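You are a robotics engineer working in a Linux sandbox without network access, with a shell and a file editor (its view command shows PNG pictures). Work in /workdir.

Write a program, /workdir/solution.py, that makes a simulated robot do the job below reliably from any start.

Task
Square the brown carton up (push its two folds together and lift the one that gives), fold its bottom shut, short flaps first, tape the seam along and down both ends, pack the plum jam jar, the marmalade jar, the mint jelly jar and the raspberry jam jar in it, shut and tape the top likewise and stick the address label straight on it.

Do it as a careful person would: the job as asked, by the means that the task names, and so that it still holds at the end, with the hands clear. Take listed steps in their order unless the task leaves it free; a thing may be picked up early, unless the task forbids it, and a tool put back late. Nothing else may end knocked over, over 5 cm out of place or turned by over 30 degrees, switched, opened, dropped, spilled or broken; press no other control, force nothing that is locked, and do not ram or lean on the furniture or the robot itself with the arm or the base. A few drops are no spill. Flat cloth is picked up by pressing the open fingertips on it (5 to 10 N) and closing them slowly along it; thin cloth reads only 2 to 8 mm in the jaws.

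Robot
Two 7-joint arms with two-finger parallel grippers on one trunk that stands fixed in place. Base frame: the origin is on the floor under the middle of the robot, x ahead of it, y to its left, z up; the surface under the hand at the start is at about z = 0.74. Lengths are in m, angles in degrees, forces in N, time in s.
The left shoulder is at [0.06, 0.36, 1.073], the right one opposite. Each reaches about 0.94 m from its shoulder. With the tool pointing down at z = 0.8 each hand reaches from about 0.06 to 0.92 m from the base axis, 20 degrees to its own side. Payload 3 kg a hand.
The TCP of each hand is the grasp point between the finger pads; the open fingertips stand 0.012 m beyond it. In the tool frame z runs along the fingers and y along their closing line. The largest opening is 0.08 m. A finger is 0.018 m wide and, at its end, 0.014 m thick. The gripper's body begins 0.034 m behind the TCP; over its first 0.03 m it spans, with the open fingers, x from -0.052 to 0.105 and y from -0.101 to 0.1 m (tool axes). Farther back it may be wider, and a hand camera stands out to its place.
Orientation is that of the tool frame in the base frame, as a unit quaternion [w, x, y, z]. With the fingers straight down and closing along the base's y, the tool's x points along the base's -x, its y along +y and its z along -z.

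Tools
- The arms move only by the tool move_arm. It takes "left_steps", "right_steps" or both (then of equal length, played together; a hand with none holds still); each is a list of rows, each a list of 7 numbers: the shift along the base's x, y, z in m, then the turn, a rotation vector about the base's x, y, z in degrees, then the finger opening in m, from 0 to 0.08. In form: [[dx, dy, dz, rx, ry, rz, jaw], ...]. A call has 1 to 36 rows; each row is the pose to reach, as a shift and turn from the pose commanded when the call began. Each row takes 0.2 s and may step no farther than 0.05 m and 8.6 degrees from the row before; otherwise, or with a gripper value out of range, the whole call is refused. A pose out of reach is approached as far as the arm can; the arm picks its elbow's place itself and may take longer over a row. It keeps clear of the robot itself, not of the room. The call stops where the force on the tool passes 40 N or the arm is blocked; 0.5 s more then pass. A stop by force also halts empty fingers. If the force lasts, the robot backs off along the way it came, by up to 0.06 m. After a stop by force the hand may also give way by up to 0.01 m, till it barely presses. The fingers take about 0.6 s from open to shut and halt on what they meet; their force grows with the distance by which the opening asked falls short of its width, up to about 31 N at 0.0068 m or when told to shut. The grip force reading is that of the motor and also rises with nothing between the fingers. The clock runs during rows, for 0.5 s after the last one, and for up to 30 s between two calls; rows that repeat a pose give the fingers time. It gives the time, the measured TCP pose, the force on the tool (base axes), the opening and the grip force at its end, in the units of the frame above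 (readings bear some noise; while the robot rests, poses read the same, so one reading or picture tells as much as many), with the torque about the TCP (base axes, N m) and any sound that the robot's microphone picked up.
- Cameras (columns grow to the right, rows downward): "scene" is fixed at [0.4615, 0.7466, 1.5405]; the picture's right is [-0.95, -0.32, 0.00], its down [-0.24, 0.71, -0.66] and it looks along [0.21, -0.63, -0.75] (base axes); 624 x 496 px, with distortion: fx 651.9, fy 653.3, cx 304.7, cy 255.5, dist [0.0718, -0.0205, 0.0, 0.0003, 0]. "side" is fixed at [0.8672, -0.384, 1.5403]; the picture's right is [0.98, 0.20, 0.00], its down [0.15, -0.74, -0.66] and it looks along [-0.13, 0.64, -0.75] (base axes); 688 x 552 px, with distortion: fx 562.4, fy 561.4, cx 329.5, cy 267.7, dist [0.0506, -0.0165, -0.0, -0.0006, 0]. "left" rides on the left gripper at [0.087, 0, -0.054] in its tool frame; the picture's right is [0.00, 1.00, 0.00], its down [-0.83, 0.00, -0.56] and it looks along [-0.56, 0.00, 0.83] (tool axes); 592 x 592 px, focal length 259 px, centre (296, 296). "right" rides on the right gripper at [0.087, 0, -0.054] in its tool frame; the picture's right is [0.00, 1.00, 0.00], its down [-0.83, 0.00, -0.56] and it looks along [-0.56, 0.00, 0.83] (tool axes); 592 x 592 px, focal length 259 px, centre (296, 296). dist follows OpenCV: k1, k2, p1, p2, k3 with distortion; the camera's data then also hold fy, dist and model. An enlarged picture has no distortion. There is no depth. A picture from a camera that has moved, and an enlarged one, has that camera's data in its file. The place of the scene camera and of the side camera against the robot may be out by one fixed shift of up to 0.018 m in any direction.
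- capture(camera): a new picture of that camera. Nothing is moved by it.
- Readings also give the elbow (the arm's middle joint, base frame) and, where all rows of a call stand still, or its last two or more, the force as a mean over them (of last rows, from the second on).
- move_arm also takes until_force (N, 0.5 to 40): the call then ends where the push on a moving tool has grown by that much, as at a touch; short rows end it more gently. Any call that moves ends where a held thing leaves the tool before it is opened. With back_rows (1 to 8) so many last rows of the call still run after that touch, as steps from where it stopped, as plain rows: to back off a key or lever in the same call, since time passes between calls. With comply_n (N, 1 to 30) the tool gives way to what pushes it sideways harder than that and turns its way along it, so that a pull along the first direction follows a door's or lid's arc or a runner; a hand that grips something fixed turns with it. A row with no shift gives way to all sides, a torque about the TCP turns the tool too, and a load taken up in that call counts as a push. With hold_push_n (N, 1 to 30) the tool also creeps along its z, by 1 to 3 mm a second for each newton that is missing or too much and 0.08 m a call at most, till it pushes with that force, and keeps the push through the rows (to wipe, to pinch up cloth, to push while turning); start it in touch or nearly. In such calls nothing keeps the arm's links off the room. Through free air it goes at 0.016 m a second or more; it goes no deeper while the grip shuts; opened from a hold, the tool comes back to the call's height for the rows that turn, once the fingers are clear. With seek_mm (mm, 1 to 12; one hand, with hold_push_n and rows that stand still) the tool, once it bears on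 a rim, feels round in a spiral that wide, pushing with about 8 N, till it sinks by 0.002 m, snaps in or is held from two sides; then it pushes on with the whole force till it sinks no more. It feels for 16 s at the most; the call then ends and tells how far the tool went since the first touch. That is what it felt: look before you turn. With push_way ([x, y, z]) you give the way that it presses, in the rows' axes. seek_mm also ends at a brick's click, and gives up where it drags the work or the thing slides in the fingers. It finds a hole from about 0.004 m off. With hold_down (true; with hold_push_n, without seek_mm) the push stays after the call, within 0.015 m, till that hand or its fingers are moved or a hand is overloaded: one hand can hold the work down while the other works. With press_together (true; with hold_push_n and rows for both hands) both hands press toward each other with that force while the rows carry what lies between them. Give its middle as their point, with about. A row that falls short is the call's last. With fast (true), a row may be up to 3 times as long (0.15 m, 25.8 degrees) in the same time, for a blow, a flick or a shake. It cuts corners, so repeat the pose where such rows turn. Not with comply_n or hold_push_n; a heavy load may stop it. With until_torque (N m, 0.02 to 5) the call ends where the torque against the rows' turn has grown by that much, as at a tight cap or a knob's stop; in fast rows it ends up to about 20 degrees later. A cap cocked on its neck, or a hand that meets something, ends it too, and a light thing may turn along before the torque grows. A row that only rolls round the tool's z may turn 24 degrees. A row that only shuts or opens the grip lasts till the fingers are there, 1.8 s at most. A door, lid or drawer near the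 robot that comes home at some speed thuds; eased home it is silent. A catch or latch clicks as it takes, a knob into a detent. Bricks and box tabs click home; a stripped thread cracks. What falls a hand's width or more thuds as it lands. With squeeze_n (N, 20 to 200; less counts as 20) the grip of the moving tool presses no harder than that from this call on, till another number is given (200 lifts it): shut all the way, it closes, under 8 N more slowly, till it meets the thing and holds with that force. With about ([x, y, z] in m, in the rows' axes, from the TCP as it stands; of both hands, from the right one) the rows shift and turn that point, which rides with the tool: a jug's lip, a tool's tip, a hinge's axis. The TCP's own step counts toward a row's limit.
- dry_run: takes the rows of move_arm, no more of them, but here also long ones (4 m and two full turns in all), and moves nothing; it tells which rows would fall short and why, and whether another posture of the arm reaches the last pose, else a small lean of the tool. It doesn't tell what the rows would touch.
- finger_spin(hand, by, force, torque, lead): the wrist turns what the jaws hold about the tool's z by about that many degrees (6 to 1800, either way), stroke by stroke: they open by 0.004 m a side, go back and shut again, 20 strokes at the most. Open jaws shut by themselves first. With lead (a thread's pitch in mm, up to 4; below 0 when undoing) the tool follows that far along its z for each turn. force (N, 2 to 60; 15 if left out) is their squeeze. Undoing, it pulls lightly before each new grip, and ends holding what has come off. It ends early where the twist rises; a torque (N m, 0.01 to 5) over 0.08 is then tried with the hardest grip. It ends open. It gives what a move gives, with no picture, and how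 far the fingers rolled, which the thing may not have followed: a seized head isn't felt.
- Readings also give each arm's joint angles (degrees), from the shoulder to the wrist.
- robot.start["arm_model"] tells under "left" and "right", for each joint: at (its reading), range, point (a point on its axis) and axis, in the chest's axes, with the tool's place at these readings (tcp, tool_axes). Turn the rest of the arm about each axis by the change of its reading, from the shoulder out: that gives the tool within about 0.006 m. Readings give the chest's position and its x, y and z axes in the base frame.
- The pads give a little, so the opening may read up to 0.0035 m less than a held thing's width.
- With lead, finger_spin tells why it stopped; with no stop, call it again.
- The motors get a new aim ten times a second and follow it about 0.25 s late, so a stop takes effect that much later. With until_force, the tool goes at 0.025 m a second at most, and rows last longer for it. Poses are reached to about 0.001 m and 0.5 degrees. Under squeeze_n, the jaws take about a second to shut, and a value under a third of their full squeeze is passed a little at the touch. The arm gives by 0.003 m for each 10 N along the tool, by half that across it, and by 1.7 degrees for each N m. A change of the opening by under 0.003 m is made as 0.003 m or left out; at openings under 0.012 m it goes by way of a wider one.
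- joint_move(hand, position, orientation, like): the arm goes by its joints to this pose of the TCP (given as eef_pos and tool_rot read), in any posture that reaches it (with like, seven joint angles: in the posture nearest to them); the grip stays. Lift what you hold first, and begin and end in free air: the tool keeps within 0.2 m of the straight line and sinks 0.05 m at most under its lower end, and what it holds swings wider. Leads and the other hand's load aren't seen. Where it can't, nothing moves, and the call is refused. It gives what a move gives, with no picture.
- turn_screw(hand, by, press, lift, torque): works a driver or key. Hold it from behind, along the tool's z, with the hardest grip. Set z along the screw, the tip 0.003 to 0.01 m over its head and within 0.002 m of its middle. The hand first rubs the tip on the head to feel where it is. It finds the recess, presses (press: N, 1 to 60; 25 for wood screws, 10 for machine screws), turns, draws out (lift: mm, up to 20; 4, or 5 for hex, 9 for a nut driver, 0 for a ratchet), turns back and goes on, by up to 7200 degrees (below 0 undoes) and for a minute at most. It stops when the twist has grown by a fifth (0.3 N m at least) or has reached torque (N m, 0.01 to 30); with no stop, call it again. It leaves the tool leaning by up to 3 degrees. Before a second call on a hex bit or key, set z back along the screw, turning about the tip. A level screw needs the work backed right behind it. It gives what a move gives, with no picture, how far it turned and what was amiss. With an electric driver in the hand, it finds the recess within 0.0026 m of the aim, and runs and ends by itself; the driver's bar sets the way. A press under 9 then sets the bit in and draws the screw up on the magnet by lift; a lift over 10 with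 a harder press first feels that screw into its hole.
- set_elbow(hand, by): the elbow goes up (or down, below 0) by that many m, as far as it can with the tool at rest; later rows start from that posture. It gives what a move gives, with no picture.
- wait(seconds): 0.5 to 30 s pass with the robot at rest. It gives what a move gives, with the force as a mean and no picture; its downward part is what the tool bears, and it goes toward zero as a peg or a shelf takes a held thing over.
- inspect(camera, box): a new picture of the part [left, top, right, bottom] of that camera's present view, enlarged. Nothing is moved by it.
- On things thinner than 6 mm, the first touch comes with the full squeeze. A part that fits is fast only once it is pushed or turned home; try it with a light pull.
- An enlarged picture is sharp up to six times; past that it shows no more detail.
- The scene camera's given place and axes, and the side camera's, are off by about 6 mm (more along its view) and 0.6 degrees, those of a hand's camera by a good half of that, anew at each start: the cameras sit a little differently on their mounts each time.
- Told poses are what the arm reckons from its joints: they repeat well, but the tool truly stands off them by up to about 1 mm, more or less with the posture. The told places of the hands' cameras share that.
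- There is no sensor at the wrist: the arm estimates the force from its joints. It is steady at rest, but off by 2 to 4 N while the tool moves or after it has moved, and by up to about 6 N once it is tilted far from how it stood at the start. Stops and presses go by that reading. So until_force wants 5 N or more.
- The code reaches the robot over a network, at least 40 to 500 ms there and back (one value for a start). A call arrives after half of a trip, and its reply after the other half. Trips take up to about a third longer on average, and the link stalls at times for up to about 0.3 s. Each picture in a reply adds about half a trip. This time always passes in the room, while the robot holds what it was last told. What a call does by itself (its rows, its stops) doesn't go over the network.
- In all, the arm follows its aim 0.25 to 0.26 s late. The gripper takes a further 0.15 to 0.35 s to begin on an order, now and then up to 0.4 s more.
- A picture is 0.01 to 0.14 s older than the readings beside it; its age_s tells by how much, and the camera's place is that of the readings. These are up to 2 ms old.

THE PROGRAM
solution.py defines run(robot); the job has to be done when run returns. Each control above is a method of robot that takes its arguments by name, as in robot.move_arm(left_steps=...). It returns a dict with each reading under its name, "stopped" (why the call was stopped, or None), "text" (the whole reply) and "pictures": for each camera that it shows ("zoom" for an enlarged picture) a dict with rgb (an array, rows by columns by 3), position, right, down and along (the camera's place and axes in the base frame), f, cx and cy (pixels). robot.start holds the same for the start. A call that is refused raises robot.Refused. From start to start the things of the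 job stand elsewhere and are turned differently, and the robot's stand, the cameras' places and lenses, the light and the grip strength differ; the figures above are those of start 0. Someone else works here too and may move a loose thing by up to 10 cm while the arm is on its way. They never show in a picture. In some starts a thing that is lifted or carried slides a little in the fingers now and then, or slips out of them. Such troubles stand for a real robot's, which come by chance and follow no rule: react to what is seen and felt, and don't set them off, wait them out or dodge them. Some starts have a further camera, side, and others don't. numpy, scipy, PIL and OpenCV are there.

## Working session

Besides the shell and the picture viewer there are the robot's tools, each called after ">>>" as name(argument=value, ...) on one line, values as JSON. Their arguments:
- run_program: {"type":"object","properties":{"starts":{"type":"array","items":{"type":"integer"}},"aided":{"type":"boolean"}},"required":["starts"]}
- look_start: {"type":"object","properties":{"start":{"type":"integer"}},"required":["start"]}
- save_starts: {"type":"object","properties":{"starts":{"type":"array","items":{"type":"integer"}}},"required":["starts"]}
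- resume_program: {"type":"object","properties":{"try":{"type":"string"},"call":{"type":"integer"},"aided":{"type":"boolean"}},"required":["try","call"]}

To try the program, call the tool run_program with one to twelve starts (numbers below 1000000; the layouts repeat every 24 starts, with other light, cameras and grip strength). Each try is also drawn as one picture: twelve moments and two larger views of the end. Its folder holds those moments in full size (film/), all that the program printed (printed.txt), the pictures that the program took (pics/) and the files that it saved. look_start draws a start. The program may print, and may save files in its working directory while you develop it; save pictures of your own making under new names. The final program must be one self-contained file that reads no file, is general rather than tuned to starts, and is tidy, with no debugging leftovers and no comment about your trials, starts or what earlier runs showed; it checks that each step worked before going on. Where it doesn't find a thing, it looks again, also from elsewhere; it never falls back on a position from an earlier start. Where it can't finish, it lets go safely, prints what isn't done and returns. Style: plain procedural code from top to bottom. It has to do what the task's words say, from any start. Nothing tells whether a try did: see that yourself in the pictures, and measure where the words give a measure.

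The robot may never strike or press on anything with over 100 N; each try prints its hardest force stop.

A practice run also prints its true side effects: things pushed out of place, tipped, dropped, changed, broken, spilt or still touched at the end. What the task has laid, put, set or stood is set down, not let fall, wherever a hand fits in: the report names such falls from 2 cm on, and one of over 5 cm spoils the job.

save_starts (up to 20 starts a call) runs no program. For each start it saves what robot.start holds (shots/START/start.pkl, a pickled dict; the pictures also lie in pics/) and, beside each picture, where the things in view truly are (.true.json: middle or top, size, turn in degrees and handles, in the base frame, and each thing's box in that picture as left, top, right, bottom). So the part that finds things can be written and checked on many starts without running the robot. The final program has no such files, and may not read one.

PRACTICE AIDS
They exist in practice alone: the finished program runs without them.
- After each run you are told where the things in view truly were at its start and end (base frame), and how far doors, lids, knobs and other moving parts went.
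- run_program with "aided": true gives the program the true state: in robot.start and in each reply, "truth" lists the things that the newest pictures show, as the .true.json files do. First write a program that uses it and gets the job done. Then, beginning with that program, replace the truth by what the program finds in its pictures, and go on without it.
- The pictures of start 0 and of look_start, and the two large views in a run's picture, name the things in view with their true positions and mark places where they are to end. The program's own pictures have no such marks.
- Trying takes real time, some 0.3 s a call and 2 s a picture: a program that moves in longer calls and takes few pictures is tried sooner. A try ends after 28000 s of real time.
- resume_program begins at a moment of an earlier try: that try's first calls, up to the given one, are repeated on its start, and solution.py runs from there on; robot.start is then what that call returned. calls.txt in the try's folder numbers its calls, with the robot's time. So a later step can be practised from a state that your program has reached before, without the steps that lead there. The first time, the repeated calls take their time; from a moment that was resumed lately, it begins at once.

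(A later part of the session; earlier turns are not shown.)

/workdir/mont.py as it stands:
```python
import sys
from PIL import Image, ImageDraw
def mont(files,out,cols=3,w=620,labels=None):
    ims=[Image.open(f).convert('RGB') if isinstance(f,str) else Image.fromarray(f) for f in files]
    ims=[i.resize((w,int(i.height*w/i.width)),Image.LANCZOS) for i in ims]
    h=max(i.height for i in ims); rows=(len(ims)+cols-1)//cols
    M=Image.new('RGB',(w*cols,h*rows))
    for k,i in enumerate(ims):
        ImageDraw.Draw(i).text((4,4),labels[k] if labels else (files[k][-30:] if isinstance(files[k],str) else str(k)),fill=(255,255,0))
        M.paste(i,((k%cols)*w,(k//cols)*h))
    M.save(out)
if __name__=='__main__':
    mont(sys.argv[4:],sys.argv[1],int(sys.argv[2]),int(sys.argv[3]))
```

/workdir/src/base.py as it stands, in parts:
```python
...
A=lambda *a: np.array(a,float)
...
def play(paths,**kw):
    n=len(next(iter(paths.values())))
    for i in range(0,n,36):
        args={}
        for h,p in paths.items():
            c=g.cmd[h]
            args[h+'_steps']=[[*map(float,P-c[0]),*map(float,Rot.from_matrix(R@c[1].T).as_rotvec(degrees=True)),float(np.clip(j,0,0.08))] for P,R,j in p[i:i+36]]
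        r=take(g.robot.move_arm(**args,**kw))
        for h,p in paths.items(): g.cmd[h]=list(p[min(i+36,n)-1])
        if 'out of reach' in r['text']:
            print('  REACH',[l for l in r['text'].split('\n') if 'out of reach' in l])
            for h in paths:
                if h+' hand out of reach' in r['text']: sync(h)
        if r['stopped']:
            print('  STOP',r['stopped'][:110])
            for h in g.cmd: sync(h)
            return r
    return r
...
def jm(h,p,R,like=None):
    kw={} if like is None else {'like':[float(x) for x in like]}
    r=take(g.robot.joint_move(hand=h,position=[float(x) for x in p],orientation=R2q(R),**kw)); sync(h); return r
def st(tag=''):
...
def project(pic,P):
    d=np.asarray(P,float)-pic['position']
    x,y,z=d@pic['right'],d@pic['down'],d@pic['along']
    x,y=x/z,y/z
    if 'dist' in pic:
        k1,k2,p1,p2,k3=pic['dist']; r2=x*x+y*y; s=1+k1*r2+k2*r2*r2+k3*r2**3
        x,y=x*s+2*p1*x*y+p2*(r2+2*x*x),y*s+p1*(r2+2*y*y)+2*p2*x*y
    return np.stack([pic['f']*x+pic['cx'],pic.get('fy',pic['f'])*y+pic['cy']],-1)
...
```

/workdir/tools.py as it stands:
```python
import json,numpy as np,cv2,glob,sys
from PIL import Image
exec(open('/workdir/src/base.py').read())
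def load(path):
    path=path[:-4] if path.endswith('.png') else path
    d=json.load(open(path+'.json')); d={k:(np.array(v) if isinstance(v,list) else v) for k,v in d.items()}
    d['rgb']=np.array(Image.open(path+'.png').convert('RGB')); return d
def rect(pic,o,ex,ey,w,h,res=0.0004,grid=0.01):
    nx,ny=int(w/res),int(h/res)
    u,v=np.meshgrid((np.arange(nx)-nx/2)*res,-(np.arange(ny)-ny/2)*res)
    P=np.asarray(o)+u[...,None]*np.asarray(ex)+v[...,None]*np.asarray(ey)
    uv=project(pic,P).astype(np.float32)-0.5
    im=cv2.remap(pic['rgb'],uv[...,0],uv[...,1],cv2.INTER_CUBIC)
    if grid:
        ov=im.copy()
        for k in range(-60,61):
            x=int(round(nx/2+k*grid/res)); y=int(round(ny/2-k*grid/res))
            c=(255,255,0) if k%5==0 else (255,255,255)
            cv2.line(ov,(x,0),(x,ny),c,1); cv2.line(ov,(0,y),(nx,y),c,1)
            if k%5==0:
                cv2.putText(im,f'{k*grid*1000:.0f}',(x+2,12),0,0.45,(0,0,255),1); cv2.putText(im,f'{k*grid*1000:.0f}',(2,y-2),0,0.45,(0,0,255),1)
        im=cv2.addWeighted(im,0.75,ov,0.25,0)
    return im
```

>>> run_program(starts=[3,5,9,10], aided=true)

```text
start 3: the program ran to its end; ended at 38 s after 22 calls; force stops 0; side effects: none; picture: runs/050_start3/film.png
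truly, at the start (base frame, m): brown carton middle [0.682, 0.103, 0.742], turned -74.0 degrees; plum jam jar middle [0.618, 0.312, 0.773], turned -108.0 degrees; brown carton inside top [0.642, 0.092, 0.813], turned -74.0 degrees; marmalade jar middle [0.609, 0.399, 0.773], turned -85.0 degrees; mint jelly jar middle [0.709, 0.314, 0.773], turned -79.0 degrees; raspberry jam jar middle [0.691, 0.453, 0.773], turned -53.0 degrees; address label middle [0.822, 0.39, 0.815], turned -77.0 degrees; brown carton left bottom flap middle [0.597, 0.11, 0.748], turned to 0.0 degrees (shut 90.0, open 0.0); brown carton front bottom flap middle [0.602, 0.08, 0.742], turned to 0.0 degrees (shut 90.0, open 0.0); pressing block middle [0.28, 0.64, 0.758], turned 0.0 degrees; brown carton back bottom flap middle [0.64, -0.054, 0.751], turned to 0.0 degrees (shut 90.0, open 0.0); brown carton right bottom flap middle [0.652, -0.082, 0.744], turned to -0.0 degrees (shut 90.0, open 0.0); pressing block middle [0.195, 0.65, 0.758], turned 0.0 degrees; brown carton left wall middle [0.674, 0.132, 0.748], turned to 2.0 degrees (shut 90.0, open 0.0)
truly, at the end (base frame, m): brown carton middle [0.682, 0.103, 0.742], turned -74.0 degrees; plum jam jar middle [0.618, 0.312, 0.773], turned -108.0 degrees; brown carton inside top [0.642, 0.092, 0.813], turned -74.0 degrees; marmalade jar middle [0.609, 0.399, 0.773], turned -85.0 degrees; mint jelly jar middle [0.709, 0.314, 0.773], turned -79.0 degrees; raspberry jam jar middle [0.691, 0.453, 0.773], turned -53.0 degrees; address label middle [0.822, 0.39, 0.815], turned -77.0 degrees; label feeder middle [0.854, 0.397, 0.777], turned -77.0 degrees; red tape gun middle [0.745, -0.232, 0.769], turned -5.0 degrees; brown carton right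 bottom flap middle [0.652, -0.082, 0.744], turned to -0.0 degrees (shut 90.0, open 0.0); brown carton right wall middle [0.729, -0.061, 0.744], turned to 2.0 degrees (shut 90.0, open 0.0); brown carton back bottom flap middle [0.64, -0.054, 0.751], turned to 0.0 degrees (shut 90.0, open 0.0); brown carton back wall middle [0.72, -0.032, 0.751], turned to 178.0 degrees (shut 90.0, open 0.0); brown carton right top flap middle [0.805, -0.039, 0.744], turned to -0.0 degrees (shut 90.0, open 0.0); brown carton left top flap middle [0.751, 0.154, 0.748], turned to 0.0 degrees (shut 90.0, open 0.0); brown carton back top flap middle [0.801, -0.009, 0.751], turned to 0.0 degrees (shut 90.0, open 0.0)
truly, parts that move: brown carton left bottom flap turns from 90 (shut) to 0 (open) degrees: 0 at the start, 0 to 0 on the way, 0 at the end; brown carton front bottom flap turns from 90 (shut) to 0 (open) degrees: 0 at the start, 0 to 0 on the way, 0 at the end; brown carton back bottom flap turns from 90 (shut) to 0 (open) degrees: 0 at the start, 0 to 0 on the way, 0 at the end; brown carton right bottom flap turns from 90 (shut) to 0 (open) degrees: -0 at the start, -0 to -0 on the way, -0 at the end; brown carton left wall turns from 90 (shut) to 0 (open) degrees: 2 at the start, 2 to 2 on the way, 2 at the end; brown carton left top flap turns from 90 (shut) to 0 (open) degrees: 0 at the start, 0 to 0 on the way, 0 at the end; brown carton right wall turns from 90 (shut) to 0 (open) degrees: 2 at the start, 2 to 2 on the way, 2 at the end; brown carton back wall turns from 90 (shut) to 0 (open) degrees: 178 at the start, 178 to 178 on the way, 178 at the end
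   q [-2.0, -4.7, 11.6, 119.6, 1.0, 65.1, 9.1] [22.2, -2.8, -7.1, 117.5, -0.3, 65.3, 15.3]
   q [-34.6, -24.1, 32.4, 135.3, 14.1, 65.8, -10.0] [15.4, -20.5, -12.9, 135.4, -5.0, 64.6, 5.5]
  REACH ['right hand out of reach, approached as far as the arm can: row 15 (row 15: joint 7 at its end (1 is at the shoulder); short by 0.006 m and 7.0 degrees)']
   q [-34.6, -23.9, 32.5, 135.2, 13.8, 65.8, -10.0] [97.8, 61.2, -117.6, 131.0, 50.9, 89.5, -40.4]
gun [ 0.745 -0.232  0.769] -5.0

start 5: the program crashed; ended at 29 s after 17 calls; force stops 0; side effects: none; picture: runs/050_start5/film.png
truly, at the start (base frame, m): brown carton middle [0.757, 0.146, 0.742], turned -92.0 degrees; plum jam jar middle [0.604, 0.28, 0.773], turned -70.0 degrees; brown carton inside top [0.715, 0.147, 0.813], turned -92.0 degrees; marmalade jar middle [0.613, 0.396, 0.773], turned -91.0 degrees; mint jelly jar middle [0.722, 0.291, 0.773], turned -83.0 degrees; raspberry jam jar middle [0.724, 0.413, 0.773], turned -49.0 degrees; address label middle [0.841, 0.377, 0.815], turned -120.0 degrees; brown carton back bottom flap middle [0.668, 0.008, 0.751], turned to 0.0 degrees (shut 90.0, open 0.0); brown carton right bottom flap middle [0.671, -0.022, 0.744], turned to -0.0 degrees (shut 90.0, open 0.0); brown carton front bottom flap middle [0.673, 0.148, 0.742], turned to 0.0 degrees (shut 90.0, open 0.0); brown carton left bottom flap middle [0.678, 0.178, 0.748], turned to 0.0 degrees (shut 90.0, open 0.0); brown carton back wall middle [0.752, 0.006, 0.751], turned to 178.0 degrees (shut 90.0, open 0.0); pressing block middle [0.28, 0.64, 0.758], turned 0.0 degrees; brown carton right wall middle [0.751, -0.025, 0.744], turned to 2.0 degrees (shut 90.0, open 0.0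)
truly, at the end (base frame, m): brown carton middle [0.757, 0.146, 0.742], turned -92.0 degrees; plum jam jar middle [0.604, 0.28, 0.773], turned -70.0 degrees; brown carton inside top [0.715, 0.147, 0.813], turned -92.0 degrees; marmalade jar middle [0.613, 0.396, 0.773], turned -91.0 degrees; mint jelly jar middle [0.722, 0.291, 0.773], turned -83.0 degrees; raspberry jam jar middle [0.724, 0.413, 0.773], turned -49.0 degrees; address label middle [0.841, 0.377, 0.815], turned -120.0 degrees; brown carton left bottom flap middle [0.678, 0.178, 0.748], turned to 0.0 degrees (shut 90.0, open 0.0); brown carton front bottom flap middle [0.673, 0.148, 0.742], turned to 0.0 degrees (shut 90.0, open 0.0)
truly, parts that move: brown carton back bottom flap turns from 90 (shut) to 0 (open) degrees: 0 at the start, 0 to 0 on the way, 0 at the end; brown carton right bottom flap turns from 90 (shut) to 0 (open) degrees: -0 at the start, -0 to -0 on the way, -0 at the end; brown carton front bottom flap turns from 90 (shut) to 0 (open) degrees: 0 at the start, 0 to 0 on the way, 0 at the end; brown carton left bottom flap turns from 90 (shut) to 0 (open) degrees: 0 at the start, 0 to 0 on the way, 0 at the end; brown carton back wall turns from 90 (shut) to 0 (open) degrees: 178 at the start, 178 to 178 on the way, 178 at the end; brown carton right wall turns from 90 (shut) to 0 (open) degrees: 2 at the start, 2 to 2 on the way, 2 at the end; brown carton left wall turns from 90 (shut) to 0 (open) degrees: 2 at the start, 2 to 2 on the way, 2 at the end; brown carton left top flap turns from 90 (shut) to 0 (open) degrees: 0 at the start, 0 to 0 on the way, 0 at the end
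   q [4.8, -4.6, 4.9, 119.5, 0.4, 65.1, 9.4] [23.2, -2.8, -8.0, 117.5, -0.4, 65.4, 15.3]
   q [-24.9, -22.0, 23.9, 135.3, 9.5, 65.2, -6.4] [16.4, -20.5, -13.8, 135.4, -5.3, 64.7, 5.6]
  REACH ['right hand out of reach, approached as far as the arm can: row 12 (row 12: the arm is stretched; short by 0.01 m and 2.0 degrees)']
  REACH ['right hand out of reach, approached as far as the arm can: row 2 (row 2: the arm is stretched; short by 0.011 m and 8.0 degrees)']
  REACH ['right hand out of reach, approached as far as the arm can: row 8 (row 8: the arm is stretched; short by 0.002 m and 6.0 degrees)']
   q [-24.8, -21.8, 23.9, 135.2, 9.3, 65.3, -6.5] [14.5, -20.5, -12.3, 135.6, -4.2, 64.5, 5.2]
Traceback (most recent call last):
  File "solution.py", line 310, in run
    gc=A(*T['red tape gun']['centre']); L=A(*T['address label']['centre']); Gq=Rz(T['red tape gun']['yaw'])
          ~^^^^^^^^^^^^^^^^
KeyError: 'red tape gun'

start 9: the program ran to its end; ended at 36 s after 22 calls; force stops 0; side effects: none; picture: runs/050_start9/film.png
truly, at the start (base frame, m): brown carton middle [0.722, 0.077, 0.742], turned -115.0 degrees; plum jam jar middle [0.604, 0.278, 0.773], turned -78.0 degrees; brown carton inside top [0.684, 0.095, 0.813], turned -115.0 degrees; marmalade jar middle [0.603, 0.444, 0.773], turned -76.0 degrees; mint jelly jar middle [0.722, 0.281, 0.773], turned -62.0 degrees; raspberry jam jar middle [0.689, 0.403, 0.773], turned -38.0 degrees; address label middle [0.832, 0.362, 0.815], turned -112.0 degrees; brown carton back wall middle [0.663, -0.05, 0.751], turned to 178.0 degrees (shut 90.0, open 0.0); brown carton back bottom flap middle [0.587, -0.015, 0.751], turned to 0.0 degrees (shut 90.0, open 0.0); brown carton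 right wall middle [0.65, -0.077, 0.744], turned to 2.0 degrees (shut 90.0, open 0.0); brown carton right bottom flap middle [0.578, -0.044, 0.744], turned to -0.0 degrees (shut 90.0, open 0.0); brown carton back top flap middle [0.739, -0.085, 0.751], turned to 0.0 degrees (shut 90.0, open 0.0); brown carton right top flap middle [0.723, -0.111, 0.744], turned to -0.0 degrees (shut 90.0, open 0.0); brown carton front bottom flap middle [0.646, 0.112, 0.742], turned to 0.0 degrees (shut 90.0, open 0.0); brown carton left wall middle [0.734, 0.105, 0.748], turned to 2.0 degrees (shut 90.0, open 0.0); brown carton left bottom flap middle [0.662, 0.138, 0.748], turned to 0.0 degrees (shut 90.0, open 0.0)
truly, at the end (base frame, m): brown carton middle [0.722, 0.077, 0.742], turned -115.0 degrees; plum jam jar middle [0.604, 0.278, 0.773], turned -78.0 degrees; brown carton inside top [0.684, 0.095, 0.813], turned -115.0 degrees; marmalade jar middle [0.603, 0.444, 0.773], turned -76.0 degrees; mint jelly jar middle [0.722, 0.281, 0.773], turned -62.0 degrees; raspberry jam jar middle [0.689, 0.403, 0.773], turned -38.0 degrees; address label middle [0.832, 0.362, 0.815], turned -112.0 degrees; label feeder middle [0.862, 0.35, 0.777], turned -112.0 degrees; red tape gun middle [0.76, -0.223, 0.769], turned 1.0 degrees; brown carton right top flap middle [0.723, -0.111, 0.744], turned to -0.0 degrees (shut 90.0, open 0.0); brown carton back top flap middle [0.739, -0.085, 0.751], turned to 0.0 degrees (shut 90.0, open 0.0); brown carton right wall middle [0.65, -0.077, 0.744], turned to 2.0 degrees (shut 90.0, open 0.0); brown carton back wall middle [0.663, -0.05, 0.751], turned to 178.0 degrees (shut 90.0, open 0.0); brown carton right bottom flap middle [0.578, -0.044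, 0.744], turned to -0.0 degrees (shut 90.0, open 0.0); brown carton back bottom flap middle [0.587, -0.015, 0.751], turned to 0.0 degrees (shut 90.0, open 0.0); brown carton left bottom flap middle [0.662, 0.138, 0.748], turned to 0.0 degrees (shut 90.0, open 0.0)
truly, parts that move: brown carton back wall turns from 90 (shut) to 0 (open) degrees: 178 at the start, 178 to 178 on the way, 178 at the end; brown carton back bottom flap turns from 90 (shut) to 0 (open) degrees: 0 at the start, 0 to 0 on the way, 0 at the end; brown carton right wall turns from 90 (shut) to 0 (open) degrees: 2 at the start, 2 to 2 on the way, 2 at the end; brown carton right bottom flap turns from 90 (shut) to 0 (open) degrees: -0 at the start, -0 to -0 on the way, -0 at the end; brown carton back top flap turns from 90 (shut) to 0 (open) degrees: 0 at the start, 0 to 0 on the way, 0 at the end; brown carton right top flap turns from 90 (shut) to 0 (open) degrees: -0 at the start, -0 to -0 on the way, -0 at the end; brown carton front bottom flap turns from 90 (shut) to 0 (open) degrees: 0 at the start, 0 to 0 on the way, 0 at the end; brown carton left wall turns from 90 (shut) to 0 (open) degrees: 2 at the start, 2 to 2 on the way, 2 at the end
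   q [-9.1, -4.9, 18.4, 119.6, 1.7, 65.1, 8.5] [15.7, -2.8, -0.7, 117.5, 0.0, 65.2, 15.1]
   q [-44.4, -27.0, 40.9, 134.9, 19.0, 67.2, -14.4] [9.5, -20.1, -7.4, 135.5, -2.8, 64.5, 3.7]
   q [-44.3, -27.0, 40.8, 134.9, 18.8, 67.3, -14.5] [94.0, 67.2, -117.7, 129.9, 54.8, 94.5, -45.0]
gun [ 0.76  -0.223  0.769] 1.0

start 10: the program ran to its end; ended at 43 s after 22 calls; force stops 0; side effects: none; picture: runs/050_start10/film.png
truly, at the start (base frame, m): brown carton middle [0.659, 0.077, 0.742], turned -56.0 degrees; plum jam jar middle [0.609, 0.312, 0.773], turned -84.0 degrees; brown carton inside top [0.624, 0.054, 0.813], turned -56.0 degrees; marmalade jar middle [0.601, 0.403, 0.773], turned -83.0 degrees; mint jelly jar middle [0.688, 0.307, 0.773], turned -77.0 degrees; raspberry jam jar middle [0.713, 0.408, 0.773], turned -69.0 degrees; address label middle [0.824, 0.33, 0.815], turned -58.0 degrees; brown carton left bottom flap middle [0.576, 0.057, 0.748], turned to 0.0 degrees (shut 90.0, open 0.0); brown carton front bottom flap middle [0.59, 0.03, 0.742], turned to 0.0 degrees (shut 90.0, open 0.0); brown carton back bottom flap middle [0.669, -0.085, 0.751], turned to 0.0 degrees (shut 90.0, open 0.0); pressing block middle [0.28, 0.64, 0.758], turned 0.0 degrees; brown carton left wall middle [0.642, 0.102, 0.748], turned to 2.0 degrees (shut 90.0, open 0.0)
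truly, at the end (base frame, m): brown carton middle [0.659, 0.077, 0.742], turned -56.0 degrees; plum jam jar middle [0.609, 0.312, 0.773], turned -84.0 degrees; brown carton inside top [0.624, 0.054, 0.813], turned -56.0 degrees; marmalade jar middle [0.601, 0.403, 0.773], turned -83.0 degrees; mint jelly jar middle [0.688, 0.307, 0.773], turned -77.0 degrees; raspberry jam jar middle [0.713, 0.408, 0.773], turned -69.0 degrees; address label middle [0.824, 0.33, 0.815], turned -58.0 degrees; label feeder middle [0.852, 0.347, 0.777], turned -58.0 degrees; red tape gun middle [0.781, -0.316, 0.769], turned -13.0 degrees; brown carton left top flap middle [0.708, 0.147, 0.748], turned to 0.0 degrees (shut 90.0, open 0.0); brown carton right bottom flap middle [0.689, -0.108, 0.744], turned to -0.0 degrees (shut 90.0, open 0.0); brown carton front top flap middle [0.728, 0.125, 0.742], turned to 0.0 degrees (shut 90.0, open 0.0); drying rod middle [0.8, -0.557, 0.756], turned -90.0 degrees; brown carton back bottom flap middle [0.669, -0.085, 0.751], turned to 0.0 degrees (shut 90.0, open 0.0); brown carton right wall middle [0.755, -0.063, 0.744], turned to 2.0 degrees (shut 90.0, open 0.0); drying rod middle [0.8, -0.599, 0.756], turned -90.0 degrees
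truly, parts that move: brown carton left bottom flap turns from 90 (shut) to 0 (open) degrees: 0 at the start, 0 to 0 on the way, 0 at the end; brown carton front bottom flap turns from 90 (shut) to 0 (open) degrees: 0 at the start, 0 to 0 on the way, 0 at the end; brown carton back bottom flap turns from 90 (shut) to 0 (open) degrees: 0 at the start, 0 to 0 on the way, 0 at the end; brown carton left wall turns from 90 (shut) to 0 (open) degrees: 2 at the start, 2 to 2 on the way, 2 at the end; brown carton left top flap turns from 90 (shut) to 0 (open) degrees: 0 at the start, 0 to 0 on the way, 0 at the end; brown carton front top flap turns from 90 (shut) to 0 (open) degrees: 0 at the start, 0 to 0 on the way, 0 at the end; brown carton back wall turns from 90 (shut) to 0 (open) degrees: 178 at the start, 178 to 178 on the way, 178 at the end; brown carton back top flap turns from 90 (shut) to 0 (open) degrees: 0 at the start, 0 to 0 on the way, 0 at the end
   q [5.0, -4.6, 4.7, 119.6, 0.4, 65.1, 9.5] [19.6, -2.7, -4.5, 117.4, -0.1, 65.4, 15.3]
   q [-26.0, -22.2, 24.8, 135.3, 10.3, 65.1, -7.3] [13.0, -20.2, -10.8, 135.3, -4.0, 64.7, 4.8]
  REACH ['right hand out of reach, approached as far as the arm can: row 15 (row 15: joint 7 at its end (1 is at the shoulder); short by 0.003 m and 4.0 degrees)']
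   q [-26.0, -22.1, 24.8, 135.3, 10.1, 65.2, -7.3] [95.5, 64.4, -117.5, 130.5, 53.2, 92.2, -42.0]
gun [ 0.781 -0.316  0.769] -13.0
```

```bash
cd /workdir
ls runs/050_start3; python3 mont.py v/a.png 6 330 $(ls runs/050_start3/pics/*.png | tail -11) $(ls runs/050_start9/pics/*.png | tail -11| sed -n '1p;2p;4p;7p;9p;10p;11p'); python3 - <<'EOF'
import pickle
D,T=pickle.load(open('/workdir/runs/050_start3/data.pkl','rb'))
print({k:v for k,v in D[0][2].items() if k!='rgb'})
import glob
print(sorted({ (k, tuple(sorted(p))==tuple(sorted(p)), 'dist' in p, round(p['f']), p['rgb'].shape) for s in range(24) for k,p in pickle.load(open(f'/workdir/shots/{s}/start.pkl','rb'))['pictures'].items() if k in('left','right')}))
EOF
```

```text
calls.txt
data.pkl
film
film.png
pics
printed.txt
solution.py
{'position': array([0.4932, 0.2696, 1.1536]), 'right': array([-1.2e-03,  1.0e+00, -2.0e-04]), 'down': array([0.8266, 0.0011, 0.5628]), 'along': array([ 5.628e-01,  6.000e-04, -8.266e-01]), 'f': 259.0, 'cx': 296.0, 'cy': 296.0, 'age_s': 0.03}
[('left', True, False, 259, (592, 592, 3)), ('right', True, False, 259, (592, 592, 3))]
```

View /workdir/v/a.png

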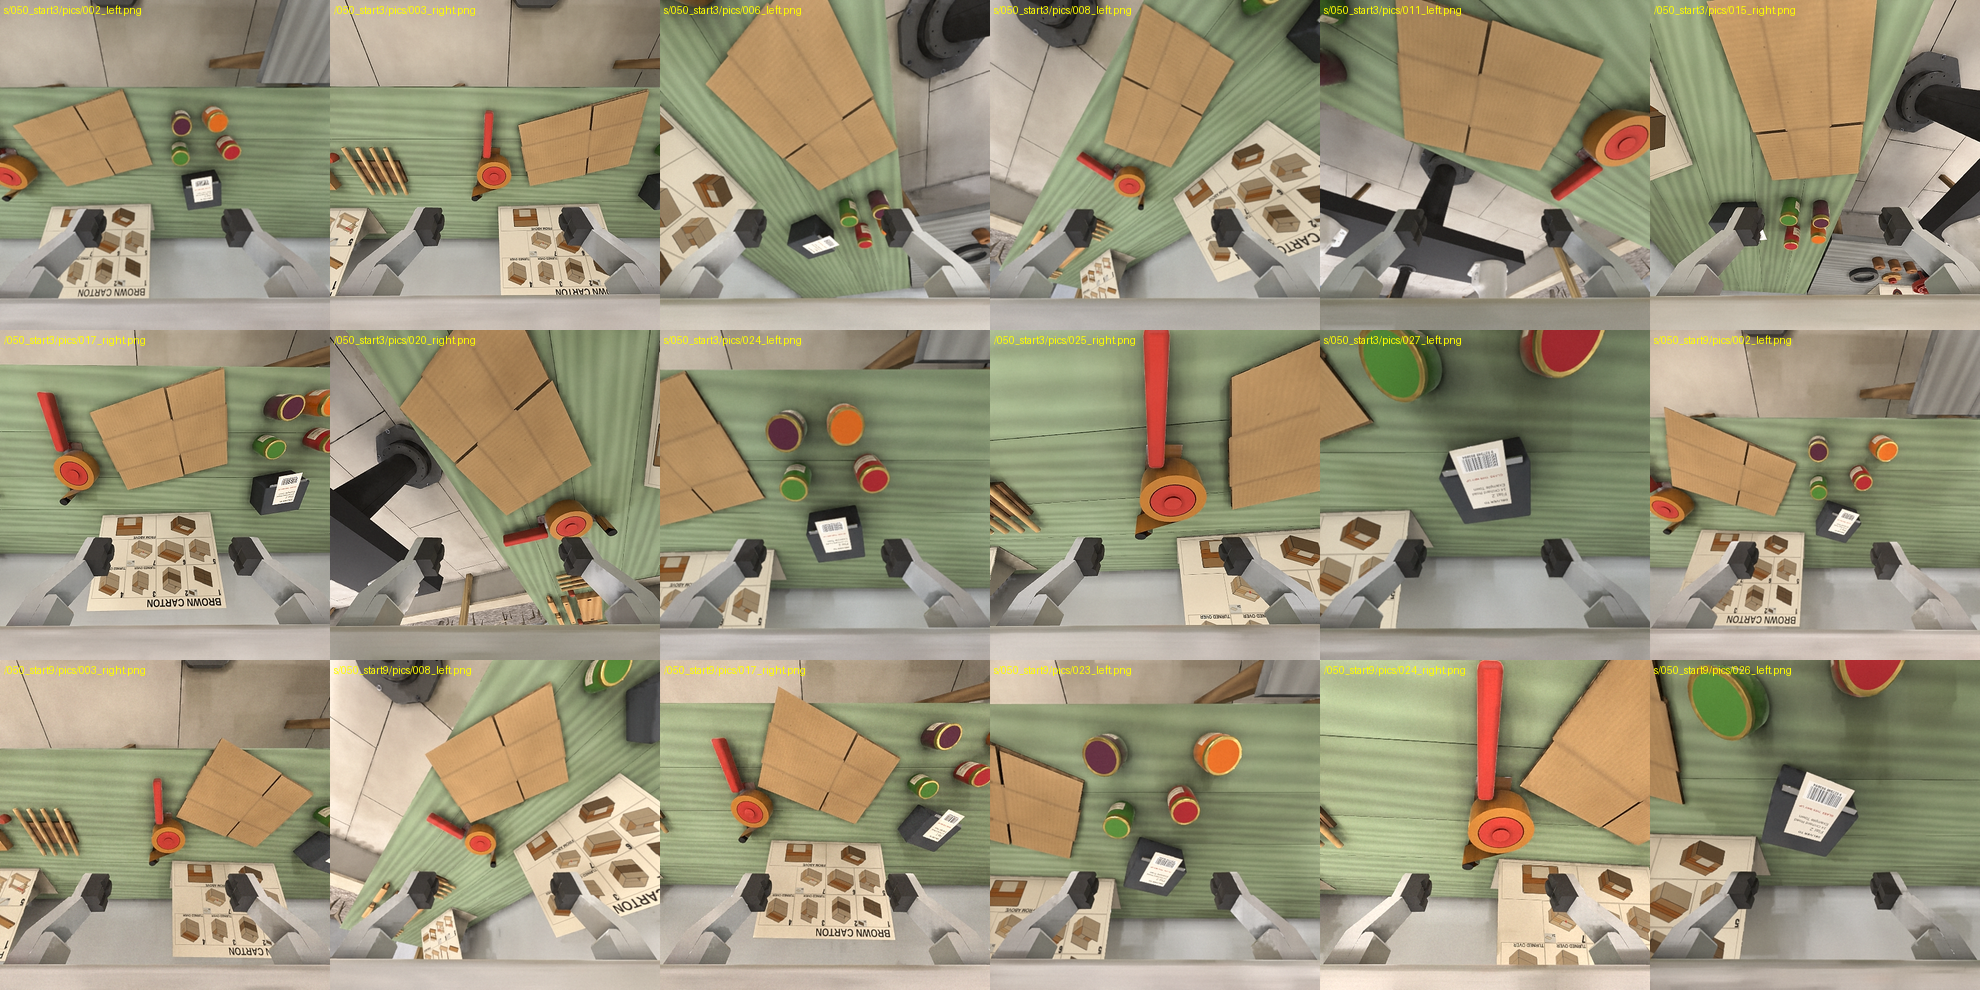

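```bash
cd /workdir; cat > /tmp/c1.py <<'EOF'
import sys; sys.path.insert(0,'/workdir')
from tools import *
import pickle
rows={}
for s in range(24):
    S=pickle.load(open(f'/workdir/shots/{s}/start.pkl','rb')); T={}
    for f in sorted(glob.glob(f'/workdir/shots/{s}/pics/*.true.json')):
        J=json.load(open(f)); J=J if isinstance(J,list) else J.get('things',J)
        for t in J: T[t['name']]=t
    for c,p in S['pictures'].items():
        if c not in('left','right'): continue
        pts={n.split()[0]:A(*t['centre'])+A(0,0,0.034) for n,t in T.items() if 'jar' in n}
        pts['card']=A(*T['brown carton']['centre'])+A(-0.07,-0.04,0.008); pts['table']=A(0.6,-0.17,0.74) if c=='right' else A(0.66,0.52,0.74); pts['floor']=A(0.35,0.2 if c=='left' else -0.1,0)
        for n,P in pts.items():
            u,v=project(p,P)
            if 5<u<587 and 5<v<360:
                m=np.median(p['rgb'][int(v)-2:int(v)+3,int(u)-2:int(u)+3].reshape(-1,3),0)+8
                rows.setdefault(n,[]).append((np.log(m[0]/m[1]),np.log(m[2]/m[1]),m.max()))
for n,r in rows.items():
    r=np.array(r); print(n,len(r)); print(np.percentile(r,[0,10,50,90,100],axis=0).T.round(2))
EOF
python3 /tmp/c1.py
```

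```text
mint 19
[[ -0.55  -0.5   -0.46  -0.41  -0.35]
 [ -0.9   -0.88  -0.83  -0.74  -0.72]
 [106.   121.8  138.   151.6  157.  ]]
card 46
[[  0.16   0.2    0.23   0.27   0.46]
 [ -0.54  -0.41  -0.36  -0.3   -0.27]
 [ 76.   105.   168.   202.5  209.  ]]
table 47
[[ -0.17  -0.14  -0.11  -0.06   0.  ]
 [ -0.31  -0.28  -0.25  -0.2   -0.18]
 [119.   128.6  152.   162.   177.  ]]
floor 48
[[  0.01   0.03   0.07   0.1    0.17]
 [ -0.17  -0.16  -0.11  -0.08  -0.05]
 [126.   142.7  169.   186.6  198.  ]]
plum 39
[[  0.53   0.56   0.63   0.69   0.7 ]
 [  0.2    0.23   0.29   0.32   0.38]
 [ 78.    82.    94.   105.4  113.  ]]
marmalade 28
[[  0.64   0.67   0.7    0.73   0.74]
 [ -1.1   -1.07  -0.97  -0.89  -0.81]
 [192.   198.1  225.5  244.   252.  ]]
raspberry 8
[[  1.17   1.19   1.32   1.35   1.37]
 [  0.07   0.07   0.1    0.15   0.16]
 [161.   165.9  180.5  200.3  201.  ]]
```

```bash
cd /workdir; for r in 017 021 025 036 039 040; do echo "== $r $(wc -l < runs/${r}_start17/calls.txt)"; done; awk '{print $1,$2,$4}' runs/046_start17/calls.txt | tr '\n' ';' | sed 's/move_arm/m/g; s/capture/c/g; s/inspect/i/g; s/joint_move/J/g; s/wait/W/g' | cut -c1-4200
```

```text
== 017 66
== 021 79
== 025 118
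== 036 182
== 039 238
== 040 270
1 2.8 m;2 4.6 m;3 7.2 m;4 8.3 m;5 11.6 m;6 13.0 m;7 15.6 m;8 15.7 c;9 17.6 m;10 17.6 c;11 19.3 m;12 19.4 c;13 21.4 m;14 23.2 m;15 23.2 c;16 25.3 m;17 25.4 c;18 27.6 m;19 27.7 c;20 30.1 m;21 30.2 c;22 32.6 m;23 34.4 m;24 34.5 c;25 36.6 m;26 36.6 c;27 38.7 m;28 39.5 m;29 39.5 c;30 40.4 m;31 40.5 c;32 41.5 m;33 41.6 c;34 43.0 m;35 43.1 c;36 45.0 m;37 45.1 c;38 45.2 c;39 45.3 i;40 48.4 m;41 48.5 i;42 52.4 J;43 52.5 i;44 54.1 m;45 54.2 i;46 54.3 c;47 55.8 m;48 55.9 i;49 56.0 c;50 57.8 m;51 63.8 m;52 64.6 m;53 80.2 W;54 82.8 m;55 89.6 m;56 91.0 m;57 93.0 m;58 93.9 m;59 94.0 c;60 94.2 c;61 96.5 m;62 97.7 m;63 101.5 m;64 108.1 W;65 110.1 m;66 111.4 m;67 114.0 m;68 114.1 c;69 114.2 c;70 115.8 m;71 117.6 m;72 122.8 m;73 129.4 W;74 131.8 m;75 131.9 c;76 132.0 c;77 133.4 m;78 135.2 m;79 140.4 m;80 147.0 W;81 149.4 m;82 149.5 c;83 149.6 c;84 151.0 m;85 153.0 m;86 156.0 m;87 161.3 m;88 162.5 m;89 164.7 m;90 166.7 m;91 173.5 m;92 182.1 W;93 182.2 c;94 186.8 m;95 186.8 c;96 187.0 c;97 190.0 m;98 193.0 m;99 196.6 m;100 198.6 m;101 199.4 m;102 199.5 c;103 199.6 i;104 200.5 m;105 200.6 i;106 201.5 m;107 201.7 i;108 202.7 m;109 202.8 i;110 204.0 m;111 204.0 i;112 205.3 m;113 205.4 i;114 211.3 m;115 212.8 m;116 214.6 m;117 214.7 c;118 214.9 i;119 215.0 c;120 215.1 i;121 217.0 m;122 218.9 m;123 220.6 m;124 221.5 m;125 221.6 i;126 221.8 i;127 225.5 m;128 227.3 m;129 231.7 m;130 231.8 i;131 231.9 i;132 234.4 m;133 234.5 i;134 234.6 i;135 235.5 m;136 237.0 m;137 237.1 c;138 237.3 i;139 238.7 m;140 238.8 i;141 240.0 m;142 240.1 i;143 241.3 m;144 241.4 i;145 242.7 m;146 242.7 i;147 244.2 m;148 244.3 i;149 245.5 m;150 245.6 i;151 247.2 m;152 247.3 c;153 247.4 i;154 254.2 m;155 255.4 m;156 257.4 m;157 259.8 m;158 259.9 c;159 264.7 J;160 267.4 J;161 268.7 m;162 270.3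 m;163 270.4 c;164 270.6 i;165 273.2 m;166 273.3 i;167 276.1 m;168 276.2 i;169 278.4 m;170 278.5 i;171 281.2 J;172 286.8 J;173 289.3 m;174 289.4 i;175 291.2 m;176 293.8 m;177 293.9 i;178 296.5 m;179 296.6 i;180 299.0 m;181 300.3 m;182 300.4 i;183 303.1 J;184 306.3 m;185 307.2 m;186 311.0 m;187 317.6 W;188 319.6 m;189 320.9 m;190 321.0 c;191 321.2 i;192 324.4 m;193 326.8 J;194 329.5 m;195 330.9 m;196 334.7 m;197 341.2 W;198 341.3 c;199 341.5 i;200 343.5 m;201 344.8 m;202 346.8 m;203 351.0 J;204 351.1 i;205 355.1 m;206 357.2 m;207 358.6 m;208 361.7 m;209 362.9 m;210 363.0 i;211 364.2 m;212 365.6 m;213 369.0 m;214 370.6 m;215 372.0 m;216 375.1 m;217 376.3 m;218 376.4 i;219 377.6 m;220 379.0 m;221 385.0 m;222 386.6 m;223 388.0 m;224 390.6 m;225 391.8 m;226 391.8 i;227 393.1 m;228 394.6 m;229 397.6 m;230 399.2 m;231 400.6 m;232 403.6 m;233 404.8 m;234 404.8 i;235 406.1 m;236 407.4 m;237 409.6 m;238 409.7 i;239 414.1 J;240 415.7 m;241 418.7 m;242 418.8 c;243 418.9 i;244 423.4 m;245 432.0 W;246 432.1 i;247 434.7 m;248 438.8 J;249 441.4 J;250 442.6 m;251 445.6 m;252 445.7 i;253 450.1 m;254 458.7 W;255 458.8 i;256 461.4 m;257 464.8 m;258 467.2 m;259 467.3 i;260 470.6 J;261 471.8 m;262 477.2 m;263 478.4 m;264 480.6 m;265 482.5 m;266 489.4 m;267 497.9 W;268 498.0 c;269 501.9 m;270 501.9 i;271 506.6 J;272 507.6 m;273 510.5 m;274 513.6 J;275 515.2 m;276 517.2 m;277 518.4 m;278 520.1 m;279 525.7 m;280 527.2 m;281 528.1 m;282 529.5 m;283 531.3 m;284 533.5 m;285 535.9 m;286 536.8 m;287 540.8 m;288 542.6 m;289 545.2 m;290 549.8 m;291 551.3 m;292 552.7 m;293 553.9 m;294 555.1 m;295 556.1 m;296 556.2 c;297 556.3 i;298 557.7 m;299 557.8 i;300 560.2 m;301 562.2 m;302 568.3 m;303 569.7 m;304 571.7 m;305 573.3 m;306 576.6 m;307 578.1 m;308 578.2 c;309 578.4 i;310 584.4 m;311 584.5 c;312 584.6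 i;
```

```bash
cd /workdir; ls; wc -l src/*; nproc; free -g
```

```text
__pycache__
kin.py
last.sh
mk.sh
mont.py
pics
runs
shots
solution.py
src
start0
tools.py
v
  296 src/base.py
   21 src/e1.py
   19 src/label_e.py
  336 total
2
               total        used        free      shared  buff/cache   available
Mem:               3           0           3           0           0           3
Swap:              0           0           0
```

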